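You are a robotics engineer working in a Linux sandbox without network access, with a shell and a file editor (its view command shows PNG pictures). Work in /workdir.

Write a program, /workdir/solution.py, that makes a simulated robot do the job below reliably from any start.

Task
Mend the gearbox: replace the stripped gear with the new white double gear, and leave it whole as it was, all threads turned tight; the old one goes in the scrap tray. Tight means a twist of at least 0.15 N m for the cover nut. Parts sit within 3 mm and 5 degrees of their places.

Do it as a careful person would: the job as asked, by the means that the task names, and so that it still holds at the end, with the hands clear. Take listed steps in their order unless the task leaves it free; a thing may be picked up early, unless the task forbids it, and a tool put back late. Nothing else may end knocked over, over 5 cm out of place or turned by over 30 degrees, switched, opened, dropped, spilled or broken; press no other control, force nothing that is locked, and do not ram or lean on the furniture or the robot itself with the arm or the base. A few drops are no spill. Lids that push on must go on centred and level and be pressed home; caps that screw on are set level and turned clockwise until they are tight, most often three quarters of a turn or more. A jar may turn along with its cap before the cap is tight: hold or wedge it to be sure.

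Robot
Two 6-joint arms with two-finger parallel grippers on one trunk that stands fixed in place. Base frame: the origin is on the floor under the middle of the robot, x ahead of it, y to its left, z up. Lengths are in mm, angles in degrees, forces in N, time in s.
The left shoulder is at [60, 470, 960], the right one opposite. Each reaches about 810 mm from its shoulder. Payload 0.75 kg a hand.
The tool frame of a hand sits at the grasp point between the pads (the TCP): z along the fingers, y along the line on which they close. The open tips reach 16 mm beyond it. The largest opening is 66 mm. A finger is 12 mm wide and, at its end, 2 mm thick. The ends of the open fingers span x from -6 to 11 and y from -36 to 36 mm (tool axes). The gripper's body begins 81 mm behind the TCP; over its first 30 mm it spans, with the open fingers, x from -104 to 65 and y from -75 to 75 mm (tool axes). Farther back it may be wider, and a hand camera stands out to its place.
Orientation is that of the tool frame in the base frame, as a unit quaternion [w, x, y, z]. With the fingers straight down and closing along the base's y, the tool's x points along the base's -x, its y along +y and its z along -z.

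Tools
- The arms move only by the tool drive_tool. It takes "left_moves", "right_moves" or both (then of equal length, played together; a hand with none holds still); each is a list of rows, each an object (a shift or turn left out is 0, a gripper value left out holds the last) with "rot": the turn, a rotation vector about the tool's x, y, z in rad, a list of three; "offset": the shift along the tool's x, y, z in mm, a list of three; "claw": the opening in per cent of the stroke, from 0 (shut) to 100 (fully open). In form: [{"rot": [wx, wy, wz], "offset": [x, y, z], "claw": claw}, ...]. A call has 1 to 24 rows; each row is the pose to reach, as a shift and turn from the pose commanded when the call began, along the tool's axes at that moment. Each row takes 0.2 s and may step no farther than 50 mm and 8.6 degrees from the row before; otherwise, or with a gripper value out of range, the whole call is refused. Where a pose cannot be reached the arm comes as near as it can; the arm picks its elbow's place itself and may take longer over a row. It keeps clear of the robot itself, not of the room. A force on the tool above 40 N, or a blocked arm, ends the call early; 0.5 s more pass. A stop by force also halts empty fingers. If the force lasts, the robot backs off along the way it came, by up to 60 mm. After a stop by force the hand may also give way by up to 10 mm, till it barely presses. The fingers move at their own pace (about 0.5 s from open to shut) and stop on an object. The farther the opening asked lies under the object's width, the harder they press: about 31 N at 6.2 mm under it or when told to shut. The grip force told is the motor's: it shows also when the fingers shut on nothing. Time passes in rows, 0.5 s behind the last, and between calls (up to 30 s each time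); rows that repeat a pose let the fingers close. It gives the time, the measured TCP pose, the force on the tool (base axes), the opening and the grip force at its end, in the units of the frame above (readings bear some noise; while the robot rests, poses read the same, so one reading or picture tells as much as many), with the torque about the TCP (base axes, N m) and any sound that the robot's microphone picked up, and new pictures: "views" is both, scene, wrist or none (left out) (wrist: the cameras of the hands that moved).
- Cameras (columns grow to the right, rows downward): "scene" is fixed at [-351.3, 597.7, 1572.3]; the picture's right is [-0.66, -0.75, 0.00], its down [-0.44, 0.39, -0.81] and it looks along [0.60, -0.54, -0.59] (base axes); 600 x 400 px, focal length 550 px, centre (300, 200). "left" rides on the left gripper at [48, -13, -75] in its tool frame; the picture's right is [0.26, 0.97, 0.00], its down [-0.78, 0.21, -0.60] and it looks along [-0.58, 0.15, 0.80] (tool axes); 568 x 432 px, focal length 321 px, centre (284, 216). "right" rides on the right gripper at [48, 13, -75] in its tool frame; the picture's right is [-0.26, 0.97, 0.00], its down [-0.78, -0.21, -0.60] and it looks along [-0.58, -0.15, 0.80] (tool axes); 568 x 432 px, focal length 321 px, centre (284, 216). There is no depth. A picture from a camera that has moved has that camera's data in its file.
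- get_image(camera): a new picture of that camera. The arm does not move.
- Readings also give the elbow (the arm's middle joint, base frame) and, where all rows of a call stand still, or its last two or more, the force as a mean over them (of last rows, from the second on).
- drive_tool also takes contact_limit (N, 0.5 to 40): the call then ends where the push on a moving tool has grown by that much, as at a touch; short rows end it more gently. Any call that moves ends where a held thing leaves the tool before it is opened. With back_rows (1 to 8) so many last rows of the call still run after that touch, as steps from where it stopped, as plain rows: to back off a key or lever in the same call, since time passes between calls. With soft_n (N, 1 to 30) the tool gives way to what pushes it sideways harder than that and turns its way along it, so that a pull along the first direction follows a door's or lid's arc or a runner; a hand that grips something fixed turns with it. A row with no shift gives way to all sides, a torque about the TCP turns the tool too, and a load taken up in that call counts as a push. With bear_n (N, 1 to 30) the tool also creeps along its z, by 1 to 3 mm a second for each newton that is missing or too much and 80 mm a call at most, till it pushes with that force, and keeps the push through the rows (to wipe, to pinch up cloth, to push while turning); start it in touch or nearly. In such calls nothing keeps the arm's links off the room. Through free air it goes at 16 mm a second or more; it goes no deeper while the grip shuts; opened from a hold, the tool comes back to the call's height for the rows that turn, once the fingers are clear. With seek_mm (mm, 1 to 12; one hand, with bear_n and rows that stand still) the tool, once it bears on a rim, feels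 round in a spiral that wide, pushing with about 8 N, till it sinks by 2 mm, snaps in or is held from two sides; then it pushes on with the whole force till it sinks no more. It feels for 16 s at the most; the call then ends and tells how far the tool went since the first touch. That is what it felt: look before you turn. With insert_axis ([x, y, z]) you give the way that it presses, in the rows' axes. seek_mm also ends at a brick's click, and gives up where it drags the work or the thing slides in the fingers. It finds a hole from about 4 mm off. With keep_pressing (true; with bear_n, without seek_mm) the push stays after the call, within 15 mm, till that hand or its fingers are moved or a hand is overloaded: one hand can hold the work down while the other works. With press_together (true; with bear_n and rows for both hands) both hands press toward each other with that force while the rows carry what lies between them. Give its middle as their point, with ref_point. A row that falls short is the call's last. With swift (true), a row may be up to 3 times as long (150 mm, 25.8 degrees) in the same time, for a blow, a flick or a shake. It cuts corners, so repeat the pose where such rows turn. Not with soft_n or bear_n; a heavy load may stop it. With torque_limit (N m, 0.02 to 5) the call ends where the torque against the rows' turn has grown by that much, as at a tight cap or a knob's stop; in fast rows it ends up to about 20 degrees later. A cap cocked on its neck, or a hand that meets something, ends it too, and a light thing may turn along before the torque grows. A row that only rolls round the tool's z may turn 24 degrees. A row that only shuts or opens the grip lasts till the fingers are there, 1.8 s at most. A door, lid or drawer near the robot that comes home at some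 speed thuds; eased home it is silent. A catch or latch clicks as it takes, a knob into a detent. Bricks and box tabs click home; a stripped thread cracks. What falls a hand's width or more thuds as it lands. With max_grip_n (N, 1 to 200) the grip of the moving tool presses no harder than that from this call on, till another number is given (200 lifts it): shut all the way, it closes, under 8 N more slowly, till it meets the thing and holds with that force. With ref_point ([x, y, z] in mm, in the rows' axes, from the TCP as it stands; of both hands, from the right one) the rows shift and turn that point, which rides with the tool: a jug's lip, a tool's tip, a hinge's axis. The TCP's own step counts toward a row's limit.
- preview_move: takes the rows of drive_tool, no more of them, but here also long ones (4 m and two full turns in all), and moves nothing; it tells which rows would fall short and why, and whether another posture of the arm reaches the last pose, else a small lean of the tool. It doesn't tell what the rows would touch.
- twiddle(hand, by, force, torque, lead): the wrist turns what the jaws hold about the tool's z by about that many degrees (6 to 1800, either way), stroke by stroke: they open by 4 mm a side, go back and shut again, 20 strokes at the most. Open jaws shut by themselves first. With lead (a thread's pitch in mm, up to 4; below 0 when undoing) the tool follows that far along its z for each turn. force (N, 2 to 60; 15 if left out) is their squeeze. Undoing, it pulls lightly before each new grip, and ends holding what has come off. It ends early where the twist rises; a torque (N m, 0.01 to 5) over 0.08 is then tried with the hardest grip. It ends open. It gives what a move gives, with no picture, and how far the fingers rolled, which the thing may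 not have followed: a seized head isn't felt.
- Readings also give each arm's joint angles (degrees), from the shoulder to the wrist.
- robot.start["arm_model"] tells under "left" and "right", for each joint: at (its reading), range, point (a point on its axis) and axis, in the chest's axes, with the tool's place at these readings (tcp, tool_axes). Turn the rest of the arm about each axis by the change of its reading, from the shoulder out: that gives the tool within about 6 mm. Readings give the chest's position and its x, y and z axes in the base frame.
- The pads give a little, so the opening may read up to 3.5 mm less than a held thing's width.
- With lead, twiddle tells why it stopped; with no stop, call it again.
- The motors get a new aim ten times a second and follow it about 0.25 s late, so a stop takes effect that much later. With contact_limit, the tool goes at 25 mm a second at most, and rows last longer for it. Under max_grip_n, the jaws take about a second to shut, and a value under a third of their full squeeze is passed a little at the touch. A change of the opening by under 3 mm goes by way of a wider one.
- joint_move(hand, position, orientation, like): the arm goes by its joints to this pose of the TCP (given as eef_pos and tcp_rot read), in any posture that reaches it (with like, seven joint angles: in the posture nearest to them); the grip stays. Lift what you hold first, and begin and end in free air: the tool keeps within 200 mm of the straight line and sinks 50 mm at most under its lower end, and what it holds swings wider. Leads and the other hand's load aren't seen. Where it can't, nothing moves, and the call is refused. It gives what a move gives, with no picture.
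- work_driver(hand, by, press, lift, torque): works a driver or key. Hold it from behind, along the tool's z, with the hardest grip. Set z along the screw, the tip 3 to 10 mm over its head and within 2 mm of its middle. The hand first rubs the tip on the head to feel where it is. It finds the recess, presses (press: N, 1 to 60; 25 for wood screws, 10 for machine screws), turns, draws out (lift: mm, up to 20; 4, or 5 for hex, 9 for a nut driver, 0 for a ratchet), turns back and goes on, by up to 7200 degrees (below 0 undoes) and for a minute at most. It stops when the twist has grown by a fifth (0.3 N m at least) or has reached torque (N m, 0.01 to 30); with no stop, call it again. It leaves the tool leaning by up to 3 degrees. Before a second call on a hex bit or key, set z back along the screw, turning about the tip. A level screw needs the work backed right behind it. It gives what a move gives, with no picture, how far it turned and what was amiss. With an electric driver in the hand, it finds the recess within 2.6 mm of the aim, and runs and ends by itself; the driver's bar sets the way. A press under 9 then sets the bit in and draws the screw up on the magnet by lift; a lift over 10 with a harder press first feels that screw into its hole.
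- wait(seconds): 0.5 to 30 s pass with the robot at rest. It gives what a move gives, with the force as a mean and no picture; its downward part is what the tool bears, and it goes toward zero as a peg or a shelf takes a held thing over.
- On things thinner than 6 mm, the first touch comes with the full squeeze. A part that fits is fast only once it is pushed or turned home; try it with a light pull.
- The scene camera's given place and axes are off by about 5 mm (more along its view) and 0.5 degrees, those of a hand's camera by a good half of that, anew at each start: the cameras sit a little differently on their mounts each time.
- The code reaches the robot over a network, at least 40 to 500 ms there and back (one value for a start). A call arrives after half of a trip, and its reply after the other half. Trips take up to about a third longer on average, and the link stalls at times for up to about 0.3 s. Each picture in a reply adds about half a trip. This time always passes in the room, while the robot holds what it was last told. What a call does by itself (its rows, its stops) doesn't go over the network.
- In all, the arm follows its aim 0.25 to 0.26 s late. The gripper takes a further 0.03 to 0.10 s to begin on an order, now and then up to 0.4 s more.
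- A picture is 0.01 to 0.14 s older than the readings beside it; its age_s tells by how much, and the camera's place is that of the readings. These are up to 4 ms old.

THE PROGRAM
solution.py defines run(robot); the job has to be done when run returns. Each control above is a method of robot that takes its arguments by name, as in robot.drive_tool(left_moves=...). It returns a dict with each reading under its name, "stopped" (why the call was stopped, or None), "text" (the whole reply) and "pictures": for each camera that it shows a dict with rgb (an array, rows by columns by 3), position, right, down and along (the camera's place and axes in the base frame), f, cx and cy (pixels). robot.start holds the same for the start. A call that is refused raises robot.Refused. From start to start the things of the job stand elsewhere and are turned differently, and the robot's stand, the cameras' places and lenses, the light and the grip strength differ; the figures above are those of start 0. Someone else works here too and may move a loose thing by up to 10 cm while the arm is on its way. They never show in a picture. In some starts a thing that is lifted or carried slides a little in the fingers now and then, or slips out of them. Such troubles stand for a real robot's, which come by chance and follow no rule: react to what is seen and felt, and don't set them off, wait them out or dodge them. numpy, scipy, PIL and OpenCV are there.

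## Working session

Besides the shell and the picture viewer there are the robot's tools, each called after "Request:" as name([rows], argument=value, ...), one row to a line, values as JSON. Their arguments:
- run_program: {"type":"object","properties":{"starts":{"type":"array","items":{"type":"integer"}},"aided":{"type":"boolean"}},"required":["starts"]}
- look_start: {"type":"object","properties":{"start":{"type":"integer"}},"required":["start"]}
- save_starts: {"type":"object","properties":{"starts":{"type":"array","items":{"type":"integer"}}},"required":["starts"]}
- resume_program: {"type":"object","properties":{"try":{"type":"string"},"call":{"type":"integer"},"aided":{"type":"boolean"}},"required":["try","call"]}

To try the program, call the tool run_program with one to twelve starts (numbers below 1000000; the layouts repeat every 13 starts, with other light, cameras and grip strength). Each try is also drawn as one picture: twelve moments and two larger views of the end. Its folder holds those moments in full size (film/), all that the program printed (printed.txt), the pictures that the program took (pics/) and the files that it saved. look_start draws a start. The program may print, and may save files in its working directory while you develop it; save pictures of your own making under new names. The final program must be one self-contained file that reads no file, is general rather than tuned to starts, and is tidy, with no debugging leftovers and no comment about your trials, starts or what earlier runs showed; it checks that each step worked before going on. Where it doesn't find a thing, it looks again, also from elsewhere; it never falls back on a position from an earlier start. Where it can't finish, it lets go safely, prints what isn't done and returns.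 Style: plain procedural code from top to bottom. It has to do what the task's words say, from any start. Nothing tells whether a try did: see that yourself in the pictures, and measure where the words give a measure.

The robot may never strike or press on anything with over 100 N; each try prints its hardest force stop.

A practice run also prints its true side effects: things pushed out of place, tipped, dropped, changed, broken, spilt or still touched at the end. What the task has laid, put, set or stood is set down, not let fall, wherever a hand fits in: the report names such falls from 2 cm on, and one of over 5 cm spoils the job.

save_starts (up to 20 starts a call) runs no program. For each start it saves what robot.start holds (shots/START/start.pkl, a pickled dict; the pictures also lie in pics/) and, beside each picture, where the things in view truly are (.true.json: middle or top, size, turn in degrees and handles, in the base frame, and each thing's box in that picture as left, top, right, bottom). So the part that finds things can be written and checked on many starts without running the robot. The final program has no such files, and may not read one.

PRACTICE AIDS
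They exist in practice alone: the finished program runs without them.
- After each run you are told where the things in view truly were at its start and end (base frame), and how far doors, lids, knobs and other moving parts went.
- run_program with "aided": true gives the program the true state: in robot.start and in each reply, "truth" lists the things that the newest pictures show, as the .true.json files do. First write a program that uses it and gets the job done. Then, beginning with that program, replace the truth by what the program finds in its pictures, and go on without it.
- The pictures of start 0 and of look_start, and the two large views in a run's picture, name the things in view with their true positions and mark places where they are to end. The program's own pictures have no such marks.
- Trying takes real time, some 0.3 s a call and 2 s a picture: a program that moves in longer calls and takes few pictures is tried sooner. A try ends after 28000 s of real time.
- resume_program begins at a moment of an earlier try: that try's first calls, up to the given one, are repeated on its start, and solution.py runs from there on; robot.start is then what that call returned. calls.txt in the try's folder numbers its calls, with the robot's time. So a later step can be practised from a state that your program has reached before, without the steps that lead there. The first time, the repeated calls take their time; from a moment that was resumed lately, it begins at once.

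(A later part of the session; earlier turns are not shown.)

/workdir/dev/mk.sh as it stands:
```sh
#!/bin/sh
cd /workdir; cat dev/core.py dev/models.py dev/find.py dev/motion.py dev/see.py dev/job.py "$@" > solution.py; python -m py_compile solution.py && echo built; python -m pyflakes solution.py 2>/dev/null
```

```bash
cd /workdir; cat dev/job.py; cat dev/trace.py
```

```text
# ---------------------------------------------------------------- taking and setting down

NUTS = ("left nut", "right nut")
THREAD = 6.0
STROKE = 330.0
NUT_REACH = 583.0


def seat(name, z=None):
    return STATE["where"]["gearbox"] @ shift(SEATS[name][0], 0, SEATS[name][1] if z is None else z)


def holder(name):
    return next((hand for hand in HANDS if STATE[hand]["holds"] == name), None)


def opening(name):
    return 100 if name == "cover" else 55


def grip_pose(hand, name, P, tilt, flip=0):
    """The hand's pose for a part at P: on the hub of a gear, else low on its sides."""
    tips = HEIGHTS[name] - 10.5 if name.endswith("gear") else 1.5
    over_tips = 5.5 * np.cos(np.radians(tilt)) + 6 * np.sin(np.radians(tilt))
    yaw = heading(P) + flip if name == "cover" else bearing(hand, P)
    return tool_pose(apply(P, [0, 0, tips + over_tips]), yaw, tilt, (3, 0, 10.5))


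def choose_grip(name, *places, hands=HANDS):
    """The hand, and the least tilt, with which a part can be held at all of the places."""
    options = []
    for hand in hands:
        for flip in (0, 180) if name == "cover" else (0,):
            for tilt in range(0, 49, 2):
                poses = [grip_pose(hand, name, P, tilt, flip) for P in places]
                swing = max(abs(wrap(facing(T) - bearing(hand, T))) for T in poses)
                longest = max(stretch(hand, T) for T in poses)
                if longest <= REACH and swing < 150:
                    options.append((10 * tilt + 0.1 * longest + 0.2 * swing, hand, tilt, flip))
                    break
    return min(options)[1:] if options else None


def come_down(hand, name, goal, claw=None, back=(55, 25), tolerance=(1.5, 2.5), axis=None):
    """Approaches goal(), which follows what is seen of the named thing, and settles there."""
    def short(by):
        return shift(z=by) @ goal() if axis is None else goal() @ frame(-by * np.array(axis))

    make_room_for(hand)
    travel(hand, short(back[0]), claw)
    known = goal()
    expect(hand, name, FAR)
    if apart(known, goal()) > 10:
        travel(hand, short(back[0]))
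        expect(hand, name, FAR)
    lower(hand, raised(hand, short(back[1]), short(back[1])[2, 3]))
    expect(hand, name)
    for slack in (1.0, 1.0, 1.3, 1.6, 2.2):
        lower(hand, goal())
        expect(hand, name)
        miss = goal()[:3, 3] - tool(hand)[:3, 3]
        if np.hypot(*miss[:2]) < slack * tolerance[0] and abs(miss[2]) < slack * tolerance[1]:
            return
    raise Failed(f"the {hand} hand does not settle at the {name}")


def check_grip(hand, name):
    size = {"nut": 21, "cover": 44}.get(kind(name), 18)
    if not size - 4.5 < width(hand) < size + 2.5:
        set_claw(hand, opening(name))
        raise Failed(f"the fingers missed the {name}")


def close_on(hand, name, P):
    set_claw(hand, 0)
    check_grip(hand, name)
    grip = inv(tool(hand)) @ P
    grip[1, 3] = 0.0
    if name != "cover":
        grip = grip @ spin(facing(tool(hand)) - heading(P))
    STATE[hand].update(holds=name, grip=grip)


def let_go(hand, name):
    STATE[hand]["holds"] = None
    relax(hand)
    set_claw(hand, opening(name))
    lift(hand, 40)


def placing(hand, P):
    """The hand's pose that has the held part at P. A round part may be turned as suits the arm."""
    T = P @ inv(STATE[hand]["grip"])
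    if STATE[hand]["holds"] == "cover":
        return T
    return about(P[:3, 3], spin(bearing(hand, P) - facing(T))[:3, :3]) @ T


def touch_down(hand, P):
    """Lowers the held part from above P until it stands there, and tells whether it does."""
    lower(hand, shift(z=14) @ placing(hand, P))
    move(hand, shift(z=2) @ placing(hand, P), pace=6)
    follow(hand, [sag(hand, STATE[hand]["aim"], 7)], pace=4)
    return held_pose(hand)[2, 3] - P[2, 3] < 5


def park(hand, next_hand=None):
    name = STATE[hand]["holds"]
    make_room_for(hand)
    P = parking_place(hand, next_hand or hand)
    travel(hand, shift(z=40) @ placing(hand, P))
    look(hand)
    if not touch_down(hand, P):
        STATE["blocked"].append((name, P))
        raise Failed(f"something lies under the {name}")
    STATE["where"][name] = upright(held_pose(hand), TABLE)
    let_go(hand, name)
    sight(hand, name)


def pick_up(name, hand, tilt, flip):
    come_down(hand, name, lambda: grip_pose(hand, name, STATE["where"][name], tilt, flip), opening(name),
              tolerance=(2.2, 2.5), axis=(0, 0, 1))
    close_on(hand, name, STATE["where"][name])
    del STATE["where"][name]
    lift(hand, 35)
    look(hand)


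def fetch(name, target):
    """Gets a part into a hand that can take it to target(), setting it down nearer on the way if need be."""
    hand = holder(name)
    if hand and stretch(hand, placing(hand, target())) < REACH + 8:
        return hand
    for _ in range(3):
        nearest = min(HANDS, key=lambda h: distance(h, target()))
        if holder(name):
            park(holder(name), nearest)
        if kind(name) == "nut":
            bring_within_reach()
        grip = choose_grip(name, STATE["where"][name], target())
        if grip and (kind(name) != "nut" or grip[1] == 0):
            pick_up(name, *grip)
            return grip[0]
        grip = choose_grip(name, STATE["where"][name], hands=[nearest]) or choose_grip(name, STATE["where"][name])
        if not grip:
            break
        pick_up(name, *grip)
    raise Failed(f"the {name} lies out of reach")


def parking_place(hand, next_hand):
    """A clear place on the table for the held part, not far off and well within reach of the next hand."""
    name, here = STATE[hand]["holds"], tool(hand)
    room = clearance(bare_wood([hand, next_hand]), name)
    outline = np.vstack([footprint(name), grid((0,), (-45, 45) if name == "cover" else (-22, 22))])
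    to_box, offset, places = inv(STATE["where"]["gearbox"]), heading(held_pose(hand)) - facing(here), []
    for x, y in grid(np.arange(290, 640, 10), np.arange(-560, 561, 10)):
        place = shift(x, y, TABLE)
        u, v, _ = apply(to_box, place[:3, 3])
        from_box = np.hypot(max(0, abs(u) - STUD_X), v)
        if from_box < 85 or room_at(room, place, grid((0,), (0,))) < 18 or distance(hand, place) < 260:
            continue
        merit = 0.4 * min(from_box, 120) - 0.12 * apart(place, here) - 0.25 * max(0, distance(next_hand, place) - 470)
        for swing in (-60, -30, 0, 30, 60) if name == "cover" else (0,):
            P = place @ spin(bearing(hand, place) + swing + offset)
            gap = room_at(room, P, outline)
            if gap >= 8:
                places.append((merit + min(gap, 40) - 0.03 * abs(swing), P))
    for _, P in sorted(places, key=lambda item: -item[0]):
        if stretch(hand, placing(hand, P)) < REACH - 15:
            return P
    raise Failed(f"there is no room on the table for the {name}")


# ---------------------------------------------------------------- sliding the gearbox

def stud_distance(box):
    return max(min(distance(hand, box @ shift(x)) for hand in HANDS) for x in (-STUD_X, STUD_X))


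def nearer_place():
    """The closest clear place for the gearbox at which an upright hand reaches each stud."""
    box = STATE["where"]["gearbox"]
    table = np.zeros((len(MAP_X), len(MAP_Y)), np.uint8)
    wood = cv2.morphologyEx(bare_wood(HANDS), cv2.MORPH_OPEN, np.ones((7, 7), np.uint8))
    cv2.fillConvexPoly(table, cv2.convexHull(cv2.findNonZero(wood)), 1)
    room = clearance(table, "gearbox")
    shifts = [(x, y, a) for x in range(-120, 21, 5) for y in range(-80, 81, 5) for a in range(-18, 19, 6)]
    for x, y, a in sorted(shifts, key=lambda s: np.hypot(s[0], s[1]) + 0.8 * abs(s[2])):
        P = shift(x, y) @ box @ spin(a)
        if stud_distance(P) < NUT_REACH - 8 and room_at(room, P, footprint("gearbox")) > 12:
            return P
    raise Failed("there is no room to draw the gearbox nearer")


def slide_gearbox(destination):
    """Takes the gearbox by its cover and slides it over the table to destination()."""
    grip = choose_grip("cover", seat("cover"), destination() @ shift(z=SEATS["cover"][1]))
    if not grip:
        raise Failed("the gearbox is out of reach")
    hand, tilt, flip = grip
    come_down(hand, "gearbox", lambda: grip_pose(hand, "cover", seat("cover"), tilt, flip), 100,
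              tolerance=(3, 2.5), axis=(0, 0, 1))
    before, goal = STATE["where"]["gearbox"], destination()
    set_claw(hand, 0)
    check_grip(hand, "cover")
    start = read_pose(STATE["reply"], hand)
    end = goal @ inv(before) @ start
    follow(hand, [sag(hand, start, -10), sag(hand, end, -10), sag(hand, end, 12)], pace=5, turn_pace=2)
    STATE["where"]["gearbox"] = upright(read_pose(STATE["reply"], hand) @ inv(start) @ before, PLATE)
    let_go(hand, "cover")
    sight(hand, "gearbox", FAR)
    STATE["slid"] = STATE["slid"] @ inv(before) @ STATE["where"]["gearbox"]


def bring_within_reach():
    if stud_distance(STATE["where"]["gearbox"]) > NUT_REACH:
        slide_gearbox(nearer_place)


def slide_back():
    slid = STATE["slid"]
    if apart(slid, shift()) > 35 or abs(heading(slid)) > 22:
        slide_gearbox(lambda: STATE["where"]["gearbox"] @ inv(slid))


# ---------------------------------------------------------------- the cover nuts

def nut_hand(name):
    bring_within_reach()
    return min(HANDS, key=lambda hand: distance(hand, seat(name)))


def surround_nut(hand, name):
    """Sets the open fingers round a nut on its stud, their tips clear of the cover."""
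    def goal():
        if distance(hand, seat(name)) > NUT_REACH + 5:
            raise Failed(f"the {name} is too far away")
        way = bearing(hand, seat(name))
        yaw = way + wrap(heading(seat(name)) - way, 180)
        return tool_pose(seat(name, COVER_TOP + 4.5 + STATE["slack"][name] / 3)[:3, 3], yaw, 0, (1, 0, 16))

    come_down(hand, "gearbox", goal, opening(name), tolerance=(1.3, 2.0))
    relax(hand)


def unscrew(hand, name):
    surround_nut(hand, name)
    for _ in range(int(np.ceil((THREAD - STATE["slack"][name]) / 0.86)) + 1):
        send(hand, [(STILL, 50)] + rolling(STROKE / 2 - roll(hand), 50))
        send(hand, [(STILL, 0)] + rolling(-STROKE, 0))
        check_grip(hand, name)
        STATE["slack"][name] = min(THREAD, STATE["slack"][name] + 0.86)
    send(hand, [(STILL, 50)] + rolling(-roll(hand), 50))


def tighten(name):
    hand = nut_hand(name)
    surround_nut(hand, name)
    for _ in range(12):
        send(hand, [(STILL, 50)] + rolling(-STROKE / 2 - roll(hand), 50))
        why = send(hand, [(STILL, 0)] * 2 + rolling(STROKE, 0), torque_limit=0.12)
        check_grip(hand, name)
        STATE["slack"][name] = max(0.0, STATE["slack"][name] - 0.86 * (roll(hand) / STROKE + 0.5))
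        if why and pull_tight(hand):
            STATE["slack"][name] = 0.0
            send(hand, [(STILL, 50)] + rolling(-roll(hand), 50))
            lift(hand, 30)
            return
        if tool(hand)[2, 3] - 16 < PLATE + COVER_TOP + 2:
            send(hand, [(STILL, 50)] + rolling(-roll(hand), 50))
            surround_nut(hand, name)
    raise Failed(f"the {name} does not come tight")


def pull_tight(hand):
    """Turns a nut on slowly, pressing down so that the gearbox stays put. Tells whether it came tight."""
    if roll(hand) > 80:
        send(hand, [(STILL, 50)] + rolling(-roll(hand), 50))
        set_claw(hand, 0)
    follow(hand, [sag(hand, read_pose(STATE["reply"], hand), 12)], pace=6)
    twist = 0.0
    for _ in range(10):
        send(hand, rolling(8, None, 4))
        twist = -STATE["reply"][hand + "_torque"][2]
        if abs(twist) > 0.32:
            break
    relax(hand)
    return abs(twist) > 0.32


# ---------------------------------------------------------------- taking off and putting on

def take_off(name, onward=None):
    """Lifts a part off the gearbox, in a grip that also suits the place where it goes next."""
    if kind(name) == "nut":
        hand = nut_hand(name)
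        unscrew(hand, name)
        close_on(hand, name, seat(name, COVER_TOP + THREAD))
    else:
        grip = choose_grip(name, seat(name), *([] if onward is None else [onward])) or choose_grip(name, seat(name))
        if not grip:
            raise Failed(f"the {name} is out of reach")
        hand, tilt, flip = grip
        come_down(hand, "gearbox", lambda: grip_pose(hand, name, seat(name), tilt, flip), opening(name),
                  tolerance=(2.0, 2.5), axis=(0, 0, 1))
        close_on(hand, name, seat(name))
    STATE["fitted"].remove(name)
    lift(hand, entry(name) - SEATS[name][1] + 15)
    sight(hand, "gearbox")
    return hand


def entry(name):
    return SHAFT_TOP if name.endswith("gear") else STUD_TOP


def height(hand):
    return held_pose(hand)[2, 3] - PLATE


def press_on(hand, turns=(), **options):
    """Bears down on the held part while turning it about its own axis by each of the angles in turn."""
    aim = STATE[hand]["aim"]
    axis = held_pose(hand)[:3, 3] - [0, 0, STATE[hand]["rise"]]
    aims = [about(axis, spin(angle)[:3, :3]) @ aim for angle in turns] or [aim]
    follow(hand, aims, rest=2, bear_n=5, insert_axis=downward(hand), **options)


def put_on(name):
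    hand = fetch(name, lambda: seat(name, entry(name) + 5))
    home = SEATS[name][1] + (THREAD if kind(name) == "nut" else 0)
    come_down(hand, "gearbox", lambda: placing(hand, seat(name, entry(name) + 5)), back=(32, 15), tolerance=(1.2, 3.5))
    press_on(hand, seek_mm=4)
    sight(hand, "gearbox")
    for _ in range(3):
        if height(hand) < home + 2.5 or height(hand) > entry(name) - 2:
            break
        press_on(hand, (1.5, -1.5, 0) if name == "cover" else (12, -12, 0), turn_pace=0.5 if name == "cover" else 3)
        sight(hand, "gearbox")
    if height(hand) > home + 2.5 or apart(held_pose(hand), seat(name)) > 3:
        lift(hand, entry(name) - height(hand) + 20)
        raise Failed(f"the {name} did not go on")
    STATE["fitted"].add(name)
    if kind(name) == "nut":
        STATE["slack"][name] = THREAD
    let_go(hand, name)
    sight(hand, "gearbox")


def remove(name):
    hand = take_off(name) if name in STATE["fitted"] else holder(name)
    if hand:
        park(hand)


def scrap(name):
    def floor():
        return upright(STATE["where"]["tray"], TABLE + 4)

    if name in STATE["fitted"]:
        take_off(name, floor())
    hand = fetch(name, floor)
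    make_room_for(hand)
    travel(hand, shift(z=70) @ placing(hand, floor()))
    expect(hand, "tray", FAR)
    travel(hand, shift(z=36) @ placing(hand, floor()))
    if not touch_down(hand, floor()):
        raise Failed(f"the {name} does not stand in the tray")
    let_go(hand, name)


def refit(name):
    if name not in STATE["fitted"]:
        put_on(name)
    if kind(name) == "nut":
        tighten(name)


def attempt(action, *arguments):
    """Does a step, beginning it anew from how things then are whenever something goes wrong."""
    for tries_left in range(4, -1, -1):
        try:
            return action(*arguments)
        except Failed as trouble:
            if not tries_left:
                raise
            print("Once more:", trouble)


def run(robot):
    STATE.update(robot=robot, reply=robot.start, where={}, views=[], blocked=[], slid=shift(),
                 slack=dict.fromkeys(NUTS, 0.0), fitted={*NUTS, "cover", "blue gear", "stripped gear"})
    set_up_arms(robot.start)
    steps = [(remove, name) for name in (*NUTS, "cover", "blue gear")] + [(scrap, "stripped gear")]
    steps += [(refit, name) for name in ("white gear", "blue gear", "cover", *NUTS[::-1])] + [(slide_back,)]
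    try:
        survey()
        while steps:
            attempt(*steps[0])
            steps.pop(0)
        for hand in HANDS:
            retire(hand)
    except Failed as trouble:
        print("Stopped:", trouble)


# ---- dev tracing
import pickle, copy, re
np.set_printoptions(precision=1, suppress=True, linewidth=220)
LOG = []
SHOWN = ('gearbox frame', 'cover nut', 'gearbox cover', 'blue gear', 'stripped gear', 'white double gear', 'scrap tray', 'pinion')
def say(*a):
    with open('trace.txt', 'a') as f: print(*a, file=f)
def snapshot(): return copy.deepcopy({k: v for k, v in STATE.items() if k not in ('robot', 'last_fit', 'reply', 'views', 'map')})
class Tracer:
    def __init__(s, robot): s.r = robot; s.start = robot.start; s.Refused = robot.Refused; s.n = 0; s.truth = robot.start.get('truth')
    def __getattr__(s, name):
        def call(**kw):
            r = getattr(s.r, name)(**kw); s.n += 1
            if r.get('truth'): s.truth = r['truth']
            LOG.append((s.n, name, kw, r, snapshot(), STATE.get('reply') if name == 'get_image' else None))
            return r
        return call
def dump():
    with open('log.pkl', 'wb') as f: pickle.dump((STATE['robot'].start, LOG), f)
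_send = send
def send(hand, rows, **options):
    why = _send(hand, rows, **options); r = STATE['reply']; T = read_pose(r, hand); e = unstep(T @ inv(STATE[hand]['aim']))
    extra = [l for l in r['text'].split('\n') if not l.startswith(('time_s', 'left_', 'right_', 'chest', 'pictures', 'stopped')) and 'joints allow' not in l]
    import sys
    fr = sys._getframe(1); names = []
    while fr and len(names) < 3:
        if fr.f_code.co_name not in ('follow', 'move'): names.append(fr.f_code.co_name)
        fr = fr.f_back
    say('%3d t=%.0f %s %s' % (STATE['robot'].n, r['time_s'], hand[0], '<'.join(names[:2])), tool(hand)[:3, 3], 'off', T[:3, 3] - STATE[hand]['aim'][:3, 3], 'F', r[hand + '_wrist_force'], r[hand + '_torque'][2], 'w', r[hand + '_width'], r[hand + '_grasp_force'], 'roll', roll(hand), (why or '').replace('; the commanded pose is now the measured one', ''), extra or '')
    return why
def things(name): return [t for t in STATE['robot'].truth or [] if t['name'] == name and 'centre' in t]
def seen(*names):
    say('      truth', '; '.join('%s %d %d %d y%d t%d' % (t['name'][-5:], *t['centre'], t['yaw'], t['tilt']) for t in STATE['robot'].truth or [] if t['name'] in (names or SHOWN) and 'centre' in t))
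def _wrap_sight():
    global record, fit_thing, run, attempt, print, locate
    _record, _fit, _run, _attempt, _print = record, fit_thing, run, attempt, print
    def fit_thing(view, name, T, spread):
        r = _fit(view, name, T, spread); STATE.setdefault('shares', []).append('%s %.2f' % (name[:5], r[1])); return r
    def record(name, T, hand=None, view=None):
        _record(name, T, hand, view); P = STATE['where'][name]; arm = STATE[hand] if hand else None
        tn = {'gearbox': 'gearbox frame', 'white gear': 'white double gear', 'cover': 'gearbox cover', 'tray': 'scrap tray'}.get(name, 'cover nut' if 'nut' in name else name)
        held = ''
        if arm and arm['holds']:
            H = held_pose(hand); held = 'grip %s' % arm['grip'][:3, 3]
            if name == 'gearbox':
                rel = inv(seat(arm['holds'])) @ H; held += ' rel %s tilt %s yaw %.1f' % (rel[:3, 3], np.degrees(np.cross([0, 0, 1], rel[:3, 2]))[:2], heading(rel))
        say('    #%d' % STATE['robot'].n, name, P[:3, 3], '%.1f' % heading(P), ('lean %s rise %.1f' % (np.degrees(turn_vector(arm['lean']))[:2], arm['rise'])) if arm and name == 'gearbox' else '', held, STATE.pop('shares', [])[-3:], ' '.join('T(%d %d %d y%d t%d)' % (*t['centre'], t['yaw'], t['tilt']) for t in things(tn)), ' '.join('H(%d %d %d y%d t%d)' % (*t['centre'], t['yaw'], t['tilt']) for t in (things({'white gear': 'white double gear', 'cover': 'gearbox cover'}.get(arm['holds'], 'cover nut' if 'nut' in arm['holds'] else arm['holds'])) if held else [])))
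    def attempt(action, *a):
        say('=====', action.__name__, *a); r = _attempt(action, *a); seen(); return r
    def print(*a, **k):
        if not k: say('!!!!!', *a, STATE.pop('shares', [])[-6:])
        _print(*a, **k)
    def run(robot):
        try: _run(Tracer(robot))
        finally: dump()
_wrap_sight()
```

```bash
cd /workdir; cat dev/mock.py; cat dev/crp.py dev/logs.py dev/lab.py dev/draw.py
```

```text
"""kinematic stand-in: exercises the control flow of solution code without pictures"""
import sys, json, traceback
exec(open('/workdir/dev/lab.py').read())
rng=np.random.default_rng(0)
class Refused(Exception): pass
class Fake:
    Refused=Refused
    def __init__(s,seed,trouble=0,box=None):
        s.start=pickle.load(open(f'/workdir/shots/{seed}/start.pkl','rb')); tr={}
        for k in range(seed%13,33,13):
            for c in ('scene','left','right'):
                tr.update({x['name']:x for x in json.load(open(f'/workdir/shots/{k}/pics/000_{c}.true.json'))['things'] if 'centre' in x})
        P=lambda n,z:shift(*tr[n]['centre'][:2],z)@spin(tr[n]['yaw'])
        s.W={'gearbox':P('gearbox frame',PLATE),'white gear':P('white double gear',TABLE),'tray':P('scrap tray',TABLE)}
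        s.box0=s.W['gearbox'].copy()
        s.on={'left nut','right nut','cover','blue gear','stripped gear'}; s.up={'left nut':0,'right nut':0}
        s.T={h:read_pose(s.start,h) for h in HANDS}; s.C={h:s.T[h].copy() for h in HANDS}; s.w={h:66. for h in HANDS}; s.held={h:None for h in HANDS}
        s.roll={h:s.start[h+'_joint angles'][6]*(1 if h=='right' else -1) for h in HANDS}; s.t=0; s.tq=0; s.trouble=trouble; s.n=0; s.pics=0; s.events=[]; s.tilts={}
    def pose(s,n):
        for h in HANDS:
            if s.held[h] and s.held[h][0]==n and n not in s.on: return s.T[h]@s.held[h][1]
        if n in s.on: return s.W['gearbox']@shift(SEATS[n][0],0,SEATS[n][1]+s.up.get(n,0))
        return s.W[n]
    def reply(s,stopped=None,text=''):
        if stopped or text: s.C[s.h]=s.T[s.h].copy()
        r={'stopped':stopped,'text':text,'time_s':s.t}
        for h in HANDS:
            x,y,z,w=Rotation.from_matrix(s.T[h][:3,:3]).as_quat()
            r.update({h+'_eef_pos':s.T[h][:3,3].tolist(),h+'_tcp_rot':[w,x,y,z],h+'_width':s.w[h],h+'_joint angles':[0]*6+[s.roll[h]*(1 if h=='right' else -1)],h+'_torque':[0,0,s.tq],h+'_wrist_force':[0,0,0],h+'_grasp_force':0})
        return r
    def get_image(s,camera):
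        s.pics+=1; p=dict(s.start['pictures'][camera])
        if camera!='scene':
            C=s.T[camera]@STATE[camera]['told mount']; p.update(position=C[:3,3],right=C[:3,0],down=C[:3,1],along=C[:3,2],rgb=np.zeros((432,568,3)))
        return {'pictures':{camera:p}}
    def floor(s,n,P):
        B=s.W['gearbox']
        if n in SEATS and apart(P,B@shift(SEATS[n][0]))<4: return PLATE+SEATS[n][1]+(6 if 'nut' in n else 0),True
        return (TABLE+4 if apart(P,s.W['tray'])<25 else TABLE),False
    def drive_tool(s,**kw):
        h='left' if 'left_moves' in kw else 'right'; rows=kw[h+'_moves']; A=s.C[h].copy(); s.h=h; prev=np.zeros(6); s.t+=.7+.2*len(rows); s.n+=1
        assert 1<=len(rows)<=24,len(rows)
        if s.trouble and rng.random()<s.trouble and A[2,3]>870:
            n=rng.choice([k for k in s.W if k=='gearbox' or (k not in s.on and not any(x and x[0]==k for x in s.held.values()) and k!='stripped gear')]); d=rng.normal(size=2); d*=rng.uniform(30,100)/np.hypot(*d)
            if s.W[n][0,3]+d[0]>300: s.W[n]=shift(*d)@s.W[n]; s.events.append('moved '+n); s.box0=s.W[n].copy() if n=='gearbox' else s.box0
        for r in rows:
            x=np.r_[r['offset'],r['rot']]; d=unstep(inv(step(prev))@step(x)); only=np.abs(d[:5]).max()<1e-6; prev=x
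            assert np.linalg.norm(d[:3])<=50 and np.degrees(np.linalg.norm(d[3:]))<=(24 if only else 8.6),d
            T=A@step(x); old=s.T[h]
            if stretch(h,T)>604: return s.reply(None,'out of reach')
            wr=lambda T:frame(apply(T,[0,0,-200]))
            s.roll[h]+=wrap(bearing(h,wr(T))-facing(T)-bearing(h,wr(old))+facing(old)); assert abs(s.roll[h])<175,s.roll
            s.T[h]=T; s.C[h]=T
            if 'claw' in r:
                if r['claw']==0 and not s.held[h]:
                    s.w[h]=0
                    for n in list(s.on)+[k for k in s.W if k in SEATS and k not in s.on]:
                        P=s.pose(n); c=apply(inv(P),apply(T,[2,0,10.5]))
                        if (abs(c[0])<60 and abs(c[1])<9 if n=='cover' else np.hypot(*c[:2])<7) and 0<HEIGHTS[kind(n)]+2-c[2]<16 and not(n!='cover' and 'gear' in n and 'cover' in s.on and n in s.on):
                            s.held[h]=(n,inv(T)@P); s.w[h]={'nut':20,'cover':43}.get(kind(n),17); s.tilts[n]=(h[0],int(round(np.degrees(np.arccos(-T[2,2])))))
                elif r['claw']>0:
                    if s.held[h] and s.held[h][0] not in s.on:
                        n=s.held[h][0]; P=s.pose(n); z,seated=s.floor(n,P); assert P[2,3]-z<8,('let fall',n,P[2,3]-z)
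                        if seated: s.on.add(n); s.W.pop(n,None)
                        else: s.W[n]=upright(P,z)
                    s.held[h]=None; s.w[h]=r['claw']*.66; s.tq=0
            if s.held[h]:
                n,G=s.held[h]
                if n in s.on and 'nut' in n and only:
                    s.up[n]=min(6,s.up[n]-np.degrees(d[5])/360*.95); s.tq=0
                    if s.up[n]<0:
                        s.tq=s.up[n]*360*.008
                        if -s.tq>kw.get('torque_limit',9): return s.reply('torque')
                elif n in s.on and n=='cover' and apart(T@G,s.pose(n))>.5 and (T@G)[2,3]<s.pose(n)[2,3]+15 and len(s.on)>0 and STATE[h]['holds'] is None: s.W['gearbox']=upright(T@G,PLATE)
                elif n in s.on and (T@G)[2,3]>s.pose(n)[2,3]+22:
                    assert s.up.get(n,6)>5.99; s.on.remove(n)
                elif n not in s.on:
                    z,seated=s.floor(n,T@G); gap=(T@G)[2,3]-z
                    if gap<0 or 'bear_n' in kw: s.T[h]=shift(z=-gap)@T
                    if s.trouble and gap>60 and rng.random()<s.trouble/6 and apart(T,s.W['gearbox'])>110:
                        s.W[n]=upright(T@G,TABLE); s.held[h]=None; s.w[h]=0; s.events.append('dropped '+n); return s.reply('left the tool')
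        return s.reply('sank' if 'seek_mm' in kw else None,'now the measured one' if 'bear_n' in kw else '')
def visible(view,P):
    q=project(view,P[:3,3]); return 0<q[0]<view['free'].shape[1] and 0<q[1]<view['free'].shape[0]
def fit_thing(view,name,T,spread):
    P=F.pose(name); ok=apart(P,T)<3*spread[0]+3
    if ok and kind(name) not in('gearbox','cover','tray'): P=P@spin(heading(T)-heading(P))
    return (P,.8) if ok else (T,.2)
def locate(view,name,centre,within,least=.6):
    P=F.pose(name); return (1.5,P) if visible(view,P) and np.abs(P[:2,3]-centre[:2]).max()<within else None
_bw=bare_wood
def bare_wood(hands):
    b=np.zeros((len(MAP_X),len(MAP_Y)),np.uint8); b[(MAP_X>250)&(MAP_X<F.box0[0,3]+70)]=1; return b
_print=print
if __name__=='__main__':
    trouble=float(sys.argv[1]); 
    for seed in range(int(sys.argv[2]),int(sys.argv[3])):
        rng=np.random.default_rng(seed); STATE.clear(); F=Fake(seed%33,trouble); msgs=[]
        print=lambda *a:msgs.append(' '.join(map(str,a)))
        try: run(F)
        except Exception: msgs.append(traceback.format_exc()[-330:])
        good=F.on=={'left nut','right nut','cover','blue gear','white gear'} and max(F.up.values())<-.08 and apart(F.W['stripped gear'],F.W['tray'])<20
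        _print(seed,'OK' if good else 'BAD','t=%d calls=%d pics=%d'%(F.t,F.n,F.pics),'box moved %.0f %.0f'%(apart(F.box0,F.W['gearbox']),wrap(heading(F.box0)-heading(F.W['gearbox']))),' '.join('%s:%s%d'%(k[:5],*v) for k,v in F.tilts.items() if v[1]),F.events,msgs if not good else len(msgs))
import sys; sys.path.insert(0,'/workdir/dev')
from logs import shots
from PIL import Image, ImageDraw
# crp.py cols scale run:n:x0,y0,x1,y1 ...  -> /tmp/a.png
cols, sc = int(sys.argv[1]), float(sys.argv[2]); ims=[]; C={}
for a in sys.argv[3:]:
    p=a.split(':'); run=p[0]; S=C.setdefault(run,None) or shots(run); C[run]=S
    for n in p[1].split(','):
        e=S[int(n)]; im=Image.fromarray(e[3]['pictures'][e[2]['camera']]['rgb'])
        b=list(map(int,p[2].split(','))) if len(p)>2 else [0,0,im.width,im.height]
        im=im.crop(b); im=im.point(lambda v:255*(v/255)**.8).resize((int(im.width*sc),int(im.height*sc)),Image.BICUBIC)
        ImageDraw.Draw(im).text((3,3),run[4:]+' '+n,fill=(255,255,0)); ims.append(im)
w=max(i.width for i in ims);h=max(i.height for i in ims)
M=Image.new('RGB',(w*cols,h*((len(ims)+cols-1)//cols)))
for k,i in enumerate(ims): M.paste(i,(k%cols*w,k//cols*h))
M.save('/tmp/a.png')
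import pickle, glob, sys
def load(run):
    return pickle.load(open(f'/workdir/runs/{run}/log.pkl', 'rb'))
def shots(run):
    start, log = load(run)
    return {n: e for e in log for n in [e[0]] if e[1] == 'get_image'}
class Replay:
    def __init__(s, r): s.r = r; s.n = 0
    def get_image(s, camera): return s.r
def view_of(e):
    """restores STATE as it was at that picture and returns (hand, view)"""
    n, name, kw, r, st, last = e
    import copy
    STATE.update(copy.deepcopy(st)); STATE['reply'] = last; STATE['robot'] = Replay(r)
    h = kw['camera']
    return h, (look(h) if h != 'scene' else make_view(r['pictures'][h]))
def truth_of(e, name): return [t for t in e[3]['truth'] if t['name'] == name and 'centre' in t]
import sys; sys.path.insert(0,'/workdir/dev')
for f in ('core','models','find','motion','see','job','draw','logs'): exec(open(f'/workdir/dev/{f}.py').read())
np.set_printoptions(precision=1, suppress=True, linewidth=200)
def crop(im, view, P, sc, r=(150,120)):
    c=(project(view,P)*sc).astype(int); im=np.pad(im,((600,600),(600,600),(0,0)))
    c=np.clip(c,0,1500)+600; return im[c[1]-r[1]:c[1]+r[1],c[0]-r[0]:c[0]+r[0]]
def tilt_of(T): return np.degrees(np.cross([0,0,1],T[:3,2]))[:2]
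def overlay(view, T, sc=2, model=None, w=None):
    im=(255*(view['rgb']/255)**.8).astype(np.uint8).copy(); im[view['free']==0]=im[view['free']==0]//2+np.array([0,0,50],np.uint8)
    im=cv2.resize(im,None,fx=sc,fy=sc,interpolation=cv2.INTER_CUBIC)
    if model is None: model,w=STATE['last_fit'][:2]
    if w is None: w=np.ones(len(model))
    for q,k in zip((project(view,apply(T,model[:,:3]))+.5)*sc,w):
        cv2.circle(im,tuple(int(a) for a in q),1,(0,255,0) if k>.4 else (255,0,0),-1)
    return im
def sheet(ims,cols,path):
    h=max(i.shape[0] for i in ims); w=max(i.shape[1] for i in ims)
    M=np.zeros((h*((len(ims)+cols-1)//cols),w*cols,3),np.uint8)
    for k,i in enumerate(ims): M[k//cols*h:k//cols*h+i.shape[0],k%cols*w:k%cols*w+i.shape[1]]=i
    cv2.imwrite(path,M[...,::-1])
```

```bash
cd /workdir; dev/mk.sh dev/trace.py
```

```text
built
```

```bash
cd /workdir; sed -i 's/np.arccos(-T\[2,2\])/np.arccos(min(1,-T[2,2]))/' dev/mock.py; sed -i 's/msgs if not good else len(msgs))/msgs)/' dev/mock.py; time python dev/mock.py 0 0 13; ls; ls runs
```

```text
0 OK t=522 calls=244 pics=97 box moved 0 0 blue :l4 white:r22 [] ['Once more: the right nut lies out of reach']
1 OK t=501 calls=222 pics=85 box moved 0 0  [] []
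2 OK t=492 calls=220 pics=85 box moved 0 0 blue :l6 white:r18 [] []
3 OK t=483 calls=218 pics=85 box moved 0 0 strip:l16 [] []
4 BAD t=181 calls=71 pics=21 box moved 0 0  [] ['Once more: there is no room on the table for the cover', 'Once more: there is no room on the table for the cover', 'Once more: there is no room on the table for the cover', 'Once more: there is no room on the table for the cover', 'Stopped: there is no room on the table for the cover']
5 OK t=501 calls=222 pics=85 box moved 0 0 white:r8 [] []
6 OK t=500 calls=222 pics=85 box moved 0 0 white:r6 [] []
7 OK t=486 calls=224 pics=89 box moved 35 -0 strip:l40 [] []
8 OK t=490 calls=220 pics=85 box moved 0 0 strip:l12 [] []
9 OK t=477 calls=216 pics=85 box moved 0 0 white:r22 [] []
10 OK t=501 calls=222 pics=85 box moved 0 0 cover:l8 blue :r2 strip:l6 white:r6 [] []
11 OK t=499 calls=227 pics=89 box moved 28 -18 strip:l24 white:r12 [] []
12 OK t=524 calls=244 pics=97 box moved 0 0 white:r14 [] ['Once more: the right nut lies out of reach']
__pycache__
dev
pics
runs
shots
show_truth.py
solution.py
start0
002_start1
003_start0
004_start4
005_start4
006_start4
008_start4
009_start4
010_start1
010_start4
011_start1
012_start0
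012_start3
012_start6
real	0m26.802s
user	0m25.970s
sys	0m2.498s
```

Request:
run_program(starts=[1,2,3,4,5,7], aided=true)

```text
start 1: the program ran to its end; ended at 700 s after 432 calls; force stops 1, the hardest at 40 N; side effects: none; picture: runs/013_start1/film.png
truly, at the start (base frame, mm): gearbox frame middle [338.0, 27.0, 769.0], turned -68.0 degrees; pinion middle [321.0, 68.0, 772.0], turned -68.0 degrees; white double gear middle [353.0, -154.0, 737.0], turned -25.0 degrees; blue gear middle [350.0, -3.0, 789.0], turned -68.0 degrees; gearbox cover middle [338.0, 27.0, 806.0], turned -68.0 degrees; cover nut middle [309.0, 97.0, 817.0], turned -68.0 degrees; cover nut middle [366.0, -44.0, 817.0], turned -68.0 degrees; stripped gear middle [336.0, 33.0, 783.0], turned -68.0 degrees; scrap tray top [402.0, 241.0, 724.0], turned -83.0 degrees; insulated screwdriver middle [494.0, -133.0, 726.0], turned 180.0 degrees; scrap tray middle [402.0, 241.0, 734.0], turned -83.0 degrees; short link middle [539.0, -141.0, 728.0], turned -110.0 degrees; circuit board middle [520.0, -290.0, 726.0], turned -85.0 degrees; test probe middle [504.0, 240.0, 726.0], turned -90.0 degrees; printed wheel middle [522.0, 348.0, 760.0], turned to 0.0 degrees (shut 0.0, open 360.0); long link middle [547.0, 30.0, 728.0], turned -82.0 degrees
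truly, at the end (base frame, mm): gearbox frame middle [354.0, 42.0, 769.0], turned -53.0 degrees; pinion middle [328.0, 77.0, 772.0], turned -105.0 degrees; white double gear middle [350.0, 47.0, 783.0], turned 12.0 degrees; blue gear middle [373.0, 16.0, 789.0], turned -55.0 degrees; gearbox cover middle [354.0, 42.0, 806.0], turned -54.0 degrees; cover nut middle [308.0, 103.0, 823.0], turned -55.0 degrees; cover nut middle [400.0, -19.0, 817.0], turned 146.0 degrees; stripped gear middle [410.0, 239.0, 741.0], turned -37.0 degrees; scrap tray top [402.0, 240.0, 724.0], turned -83.0 degrees; scrap tray middle [402.0, 240.0, 734.0], turned -83.0 degrees; circuit board middle [520.0, -290.0, 726.0], turned -85.0 degrees; test probe middle [504.0, 240.0, 726.0], turned -90.0 degrees; cross screwdriver middle [630.0, -330.0, 735.0], turned -86.0 degrees
truly, parts that move: printed wheel turns from 0 (shut) to 360 (open) degrees: 0 at the start, 0 to 0 on the way, 0 at the end; enter key slides from 0 (shut) to 2 (open) mm: -0 at the start, -0 to -0 on the way, -0 at the end; speed knob turns from 0 (shut) to 270 (open) degrees: 0 at the start, 0 to 0 on the way, 0 at the end; direction switch turns from -25 (shut) to 25 (open) degrees: -0 at the start, -0 to -0 on the way, -0 at the end; space bar slides from 0 (shut) to 2 (open) mm: -0 at the start, -0 to -0 on the way, -0 at the end
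Once more: the fingers missed the right nut
Once more: the gearbox has moved
Once more: the gearbox was not where it had been

start 2: the program ran to its end; ended at 606 s after 378 calls; force stops 5, the hardest at 55 N; side effects: gb nut1 is still touched; picture: runs/013_start2/film.png
truly, at the start (base frame, mm): gearbox frame middle [440.0, 39.0, 769.0], turned -104.0 degrees; pinion middle [451.0, 82.0, 772.0], turned -104.0 degrees; white double gear middle [397.0, -133.0, 737.0], turned -80.0 degrees; blue gear middle [432.0, 8.0, 789.0], turned -104.0 degrees; gearbox cover middle [440.0, 39.0, 806.0], turned -104.0 degrees; cover nut middle [459.0, 113.0, 817.0], turned -104.0 degrees; cover nut middle [421.0, -34.0, 817.0], turned -104.0 degrees; stripped gear middle [442.0, 45.0, 783.0], turned -104.0 degrees; scrap tray top [490.0, 225.0, 724.0], turned -117.0 degrees; scrap tray middle [490.0, 225.0, 734.0], turned -117.0 degrees; test probe middle [604.0, 240.0, 726.0], turned -90.0 degrees; printed wheel middle [622.0, 348.0, 760.0], turned to 0.0 degrees (shut 0.0, open 360.0); long link middle [647.0, 30.0, 728.0], turned -82.0 degrees; red meter lead middle [690.0, 85.0, 726.0]; motor test rig middle [622.0, 420.0, 751.0], turned -90.0 degrees; USB cable middle [712.0, 271.0, 735.0]
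truly, at the end (base frame, mm): gearbox frame middle [431.0, 27.0, 769.0], turned -101.0 degrees; pinion middle [439.0, 70.0, 772.0], turned -83.0 degrees; white double gear middle [432.0, 33.0, 783.0], turned -82.0 degrees; blue gear middle [424.0, -5.0, 789.0], turned -97.0 degrees; gearbox cover middle [431.0, 27.0, 806.0], turned -101.0 degrees; cover nut middle [370.0, 244.0, 727.0], turned 21.0 degrees; cover nut middle [418.0, -34.0, 843.0], turned 7.0 degrees; stripped gear middle [491.0, 226.0, 741.0], turned -84.0 degrees; scrap tray top [490.0, 225.0, 724.0], turned -117.0 degrees; insulated screwdriver middle [594.0, -133.0, 726.0], turned 180.0 degrees; long link middle [647.0, 30.0, 728.0], turned -82.0 degrees; short link middle [639.0, -141.0, 728.0], turned -110.0 degrees; scrap tray middle [490.0, 225.0, 734.0], turned -117.0 degrees; red meter lead middle [690.0, 85.0, 726.0]; circuit board middle [620.0, -290.0, 726.0], turned -85.0 degrees; test probe middle [604.0, 240.0, 726.0], turned -90.0 degrees
truly, parts that move: printed wheel turns from 0 (shut) to 360 (open) degrees: 0 at the start, 0 to 0 on the way, 0 at the end; speed knob turns from 0 (shut) to 270 (open) degrees: 0 at the start, 0 to 0 on the way, 0 at the end; space bar slides from 0 (shut) to 2 (open) mm: -0 at the start, -0 to -0 on the way, -0 at the end
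Once more: the white gear did not go on
Once more: the fingers missed the cover
Once more: the fingers missed the cover
Once more: the fingers missed the cover
Once more: the fingers missed the cover
Once more: the right nut did not go on
Once more: the right nut did not go on
Once more: the right nut did not go on
Once more: the right nut did not go on
Stopped: the right nut did not go on

start 3: the program ran to its end; ended at 190 s after 88 calls; force stops 5, the hardest at 56 N; side effects: gb cover is still touched; gb nut1 is still touched; picture: runs/013_start3/film.png
truly, at the start (base frame, mm): gearbox frame middle [434.0, -48.0, 769.0], turned -88.0 degrees; pinion middle [432.0, -4.0, 772.0], turned -88.0 degrees; white double gear middle [311.0, -82.0, 737.0], turned -177.0 degrees; blue gear middle [435.0, -80.0, 789.0], turned -88.0 degrees; gearbox cover middle [434.0, -48.0, 806.0], turned -88.0 degrees; cover nut middle [431.0, 28.0, 817.0], turned -88.0 degrees; cover nut middle [436.0, -124.0, 817.0], turned -88.0 degrees; stripped gear middle [435.0, -42.0, 783.0], turned -88.0 degrees; scrap tray top [321.0, 159.0, 724.0], turned -89.0 degrees; scrap tray middle [321.0, 159.0, 734.0], turned -89.0 degrees; test probe middle [504.0, 140.0, 726.0], turned -90.0 degrees; printed wheel middle [522.0, 248.0, 760.0], turned to 0.0 degrees (shut 0.0, open 360.0); insulated screwdriver middle [494.0, -233.0, 726.0], turned 180.0 degrees; motor test rig middle [522.0, 320.0, 751.0], turned -90.0 degrees; long link middle [547.0, -70.0, 728.0], turned -82.0 degrees; USB cable middle [612.0, 171.0, 735.0]
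truly, at the end (base frame, mm): gearbox frame middle [398.0, -164.0, 769.0], turned -108.0 degrees; pinion middle [411.0, -122.0, 772.0], turned -107.0 degrees; white double gear middle [311.0, -82.0, 737.0], turned -177.0 degrees; blue gear middle [388.0, -194.0, 789.0], turned -108.0 degrees; gearbox cover middle [398.0, -164.0, 806.0], turned -108.0 degrees; cover nut middle [289.0, 40.0, 727.0], turned 26.0 degrees; cover nut middle [374.0, -236.0, 823.0], turned 117.0 degrees; stripped gear middle [401.0, -159.0, 783.0], turned -109.0 degrees; scrap tray top [321.0, 159.0, 724.0], turned -89.0 degrees; insulated screwdriver middle [494.0, -233.0, 726.0], turned 180.0 degrees; short link middle [539.0, -241.0, 728.0], turned -110.0 degrees; circuit board middle [520.0, -390.0, 726.0], turned -85.0 degrees; long link middle [547.0, -70.0, 728.0], turned -82.0 degrees; red meter lead middle [590.0, -15.0, 726.0]; cross screwdriver middle [630.0, -430.0, 735.0], turned -86.0 degrees; speed knob middle [509.0, 382.0, 752.0], turned to 0.0 degrees (shut 0.0, open 270.0)
truly, parts that move: printed wheel turns from 0 (shut) to 360 (open) degrees: 0 at the start, 0 to 0 on the way, 0 at the end; speed knob turns from 0 (shut) to 270 (open) degrees: 0 at the start, 0 to 0 on the way, 0 at the end; direction switch turns from -25 (shut) to 25 (open) degrees: -0 at the start, -0 to -0 on the way, -0 at the end; space bar slides from 0 (shut) to 2 (open) mm: -0 at the start, -0 to -0 on the way, -0 at the end
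Once more: the right arm could not go on: stopped in row 5 (right hand): the force on the tool passed its limit at 40 N (the readings are from after the stop); the commanded pose is now the measured one
Once more: the right arm could not go on: stopped in row 6 (right hand): the force on the tool passed its limit at 40 N (the readings are from after the stop); the commanded pose is now the measured one
Once more: the right arm could not go on: stopped in row 10 (right hand): the force on the tool passed its limit at 56 N (the readings are from after the stop); the commanded pose is now the measured one
Once more: the right arm could not go on: stopped in row 2 (right hand): the force on the tool passed its limit at 48 N (the readings are from after the stop); the commanded pose is now the measured one
Stopped: the right arm could not go on: stopped in row 2 (right hand): the force on the tool passed its limit at 47 N (the readings are from after the stop); the commanded pose is now the measured one

start 4: the program ran to its end; ended at 397 s after 265 calls; force stops 8, the hardest at 62 N; side effects: gb double is still touched; picture: runs/013_start4/film.png
truly, at the start (base frame, mm): gearbox frame middle [313.0, 184.0, 769.0], turned -108.0 degrees; pinion middle [327.0, 226.0, 772.0], turned -108.0 degrees; white double gear middle [291.0, -39.0, 737.0], turned 156.0 degrees; blue gear middle [303.0, 153.0, 789.0], turned -108.0 degrees; gearbox cover middle [313.0, 184.0, 806.0], turned -108.0 degrees; cover nut middle [336.0, 256.0, 817.0], turned -108.0 degrees; cover nut middle [290.0, 111.0, 817.0], turned -108.0 degrees; stripped gear middle [316.0, 189.0, 783.0], turned -108.0 degrees; scrap tray top [342.0, 367.0, 724.0], turned -80.0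 degrees; insulated screwdriver middle [444.0, 17.0, 726.0], turned 180.0 degrees; short link middle [489.0, 9.0, 728.0], turned -110.0 degrees; circuit board middle [470.0, -140.0, 726.0], turned -85.0 degrees; long link middle [497.0, 180.0, 728.0], turned -82.0 degrees; scrap tray middle [342.0, 367.0, 734.0], turned -80.0 degrees; cross screwdriver middle [580.0, -180.0, 735.0], turned -86.0 degrees; printed wheel middle [472.0, 498.0, 760.0], turned to 0.0 degrees (shut 0.0, open 360.0)
truly, at the end (base frame, mm): gearbox frame middle [313.0, 185.0, 769.0], turned -108.0 degrees; pinion middle [327.0, 227.0, 772.0], turned -137.0 degrees; white double gear middle [315.0, 190.0, 784.0], turned -162.0 degrees; blue gear middle [304.0, 154.0, 789.0], turned -110.0 degrees; gearbox cover middle [295.0, 531.0, 724.0], turned 45.0 degrees; cover nut middle [423.0, 166.0, 727.0], turned 6.0 degrees; cover nut middle [391.0, 98.0, 727.0], turned 14.0 degrees; stripped gear middle [353.0, 372.0, 741.0], turned -78.0 degrees; scrap tray top [342.0, 367.0, 724.0], turned -80.0 degrees; long link middle [497.0, 180.0, 728.0], turned -82.0 degrees; scrap tray middle [342.0, 367.0, 734.0], turned -80.0 degrees; insulated screwdriver middle [444.0, 17.0, 726.0], turned 180.0 degrees; red meter lead middle [540.0, 235.0, 726.0]; test probe middle [454.0, 390.0, 726.0], turned -90.0 degrees; short link middle [489.0, 9.0, 728.0], turned -110.0 degrees; space bar middle [676.0, 181.0, 739.0], slid to -0.0 (shut 0.0, open 2.0)
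truly, parts that move: printed wheel turns from 0 (shut) to 360 (open) degrees: 0 at the start, 0 to 0 on the way, 0 at the end; spray button slides from 0 (shut) to 6 (open) mm: -0 at the start, -0 to -0 on the way, -0 at the end; space bar slides from 0 (shut) to 2 (open) mm: -0 at the start, -0 to -0 on the way, -0 at the end; speed knob turns from 0 (shut) to 270 (open) degrees: 0 at the start, 0 to 0 on the way, 0 at the end; direction switch turns from -25 (shut) to 25 (open) degrees: -0 at the start, -0 to -0 on the way, -0 at the end; test button slides from 0 (shut) to 2 (open) mm: -0 at the start, -0 to -0 on the way, -0 at the end; enter key slides from 0 (shut) to 2 (open) mm: -0 at the start, -0 to -0 on the way, -0 at the end
Once more: the fingers missed the cover
Once more: the fingers missed the cover
Once more: the fingers missed the cover
Once more: the fingers missed the cover
Stopped: the cover did not go on

start 5: the program ran to its end; ended at 466 s after 295 calls; force stops 1, the hardest at 41 N; side effects: gb nut1 is still touched; picture: runs/013_start5/film.png
truly, at the start (base frame, mm): gearbox frame middle [411.0, 13.0, 769.0], turned -109.0 degrees; pinion middle [425.0, 54.0, 772.0], turned -109.0 degrees; white double gear middle [399.0, -136.0, 737.0], turned -167.0 degrees; blue gear middle [400.0, -18.0, 789.0], turned -109.0 degrees; gearbox cover middle [411.0, 13.0, 806.0], turned -109.0 degrees; cover nut middle [435.0, 84.0, 817.0], turned -109.0 degrees; cover nut middle [386.0, -59.0, 817.0], turned -109.0 degrees; stripped gear middle [414.0, 18.0, 783.0], turned -109.0 degrees; scrap tray top [464.0, 198.0, 724.0], turned -92.0 degrees; scrap tray middle [464.0, 198.0, 734.0], turned -92.0 degrees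; printed wheel middle [572.0, 298.0, 760.0], turned to 0.0 degrees (shut 0.0, open 360.0); test probe middle [554.0, 190.0, 726.0], turned -90.0 degrees; motor test rig middle [572.0, 370.0, 751.0], turned -90.0 degrees; speed knob middle [559.0, 432.0, 752.0], turned to 0.0 degrees (shut 0.0, open 270.0); USB cable middle [662.0, 221.0, 735.0]; USB plug middle [648.0, 352.0, 752.0], turned -96.0 degrees
truly, at the end (base frame, mm): gearbox frame middle [411.0, 12.0, 769.0], turned -109.0 degrees; pinion middle [426.0, 53.0, 772.0], turned -29.0 degrees; white double gear middle [413.0, 18.0, 783.0], turned 170.0 degrees; blue gear middle [401.0, -18.0, 789.0], turned -112.0 degrees; gearbox cover middle [412.0, 11.0, 806.0], turned -109.0 degrees; cover nut middle [330.0, 151.0, 727.0], turned 3.0 degrees; cover nut middle [229.0, 7.0, 1019.0], turned 39.0 degrees; stripped gear middle [462.0, 197.0, 741.0], turned -89.0 degrees; scrap tray top [464.0, 198.0, 724.0], turned -92.0 degrees; speed knob middle [559.0, 432.0, 752.0], turned to 0.0 degrees (shut 0.0, open 270.0); scrap tray middle [464.0, 198.0, 734.0], turned -92.0 degrees; printed wheel middle [572.0, 298.0, 760.0], turned to 0.0 degrees (shut 0.0, open 360.0); motor test rig middle [572.0, 370.0, 751.0], turned -90.0 degrees; motor return lead middle [598.0, 534.0, 726.0]; test probe middle [554.0, 190.0, 726.0], turned -90.0 degrees
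truly, parts that move: printed wheel turns from 0 (shut) to 360 (open) degrees: 0 at the start, 0 to 0 on the way, 0 at the end; speed knob turns from 0 (shut) to 270 (open) degrees: 0 at the start, 0 to 0 on the way, 0 at the end; direction switch turns from -25 (shut) to 25 (open) degrees: -0 at the start, -0 to -0 on the way, -0 at the end; space bar slides from 0 (shut) to 2 (open) mm: -0 at the start, -0 to -0 on the way, -0 at the end
Once more: the gearbox has moved
Once more: the right hand does not settle at the gearbox
Once more: the gearbox has moved
Once more: the gearbox was not where it had been
Stopped: the gearbox was not where it had been

start 7: the program ran to its end; ended at 312 s after 179 calls; force stops 0; side effects: gb stripped is still touched; picture: runs/013_start7/film.png
truly, at the start (base frame, mm): gearbox frame middle [465.0, -133.0, 769.0], turned -129.0 degrees; pinion middle [492.0, -99.0, 772.0], turned -129.0 degrees; white double gear middle [325.0, -222.0, 737.0], turned -180.0 degrees; blue gear middle [444.0, -158.0, 789.0], turned -129.0 degrees; gearbox cover middle [465.0, -133.0, 806.0], turned -129.0 degrees; cover nut middle [513.0, -74.0, 817.0], turned -129.0 degrees; cover nut middle [416.0, -192.0, 817.0], turned -129.0 degrees; stripped gear middle [469.0, -129.0, 783.0], turned -129.0 degrees; scrap tray top [583.0, 58.0, 724.0], turned -158.0 degrees; insulated screwdriver middle [432.0, -337.0, 726.0], turned 135.0 degrees; short link middle [458.0, -375.0, 728.0], turned -155.0 degrees; circuit board middle [339.0, -467.0, 726.0], turned -130.0 degrees; long link middle [585.0, -260.0, 728.0], turned -127.0 degrees; cross screwdriver middle [389.0, -573.0, 735.0], turned -131.0 degrees; red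 meter lead middle [654.0, -251.0, 726.0]; enter key middle [621.0, -501.0, 739.0], slid to -0.0 (shut 0.0, open 2.0)
truly, at the end (base frame, mm): gearbox frame middle [445.0, -141.0, 769.0], turned -133.0 degrees; pinion middle [474.0, -108.0, 772.0], turned -126.0 degrees; white double gear middle [325.0, -222.0, 737.0], turned -180.0 degrees; blue gear middle [303.0, -157.0, 732.0], turned -120.0 degrees; gearbox cover middle [290.0, -335.0, 724.0], turned 148.0 degrees; cover nut middle [343.0, -117.0, 727.0], turned -10.0 degrees; cover nut middle [351.0, -316.0, 727.0], turned -38.0 degrees; stripped gear middle [503.0, 122.0, 906.0], turned -117.0 degrees; scrap tray top [583.0, 58.0, 724.0], turned -158.0 degrees; scrap tray middle [583.0, 58.0, 734.0], turned -158.0 degrees; circuit board middle [339.0, -467.0, 726.0], turned -130.0 degrees; cross screwdriver middle [389.0, -573.0, 735.0], turned -131.0 degrees; short link middle [458.0, -375.0, 728.0], turned -155.0 degrees; insulated screwdriver middle [432.0, -337.0, 726.0], turned 135.0 degrees; test probe middle [703.0, -81.0, 726.0], turned -135.0 degrees; printed wheel middle [792.0, -17.0, 760.0], turned to 0.0 degrees (shut 0.0, open 360.0)
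truly, parts that move: enter key slides from 0 (shut) to 2 (open) mm: -0 at the start, -0 to -0 on the way, -0 at the end; printed wheel turns from 0 (shut) to 360 (open) degrees: 0 at the start, 0 to 0 on the way, 0 at the end; space bar slides from 0 (shut) to 2 (open) mm: -0 at the start, -0 to -0 on the way, -0 at the end; speed knob turns from 0 (shut) to 270 (open) degrees: 0 at the start, 0 to 0 on the way, 0 at the end
Once more: the tray was not where it had been
Once more: the tray was not where it had been
Once more: the tray was not where it had been
Once more: the tray was not where it had been
Stopped: the tray was not where it had been
```

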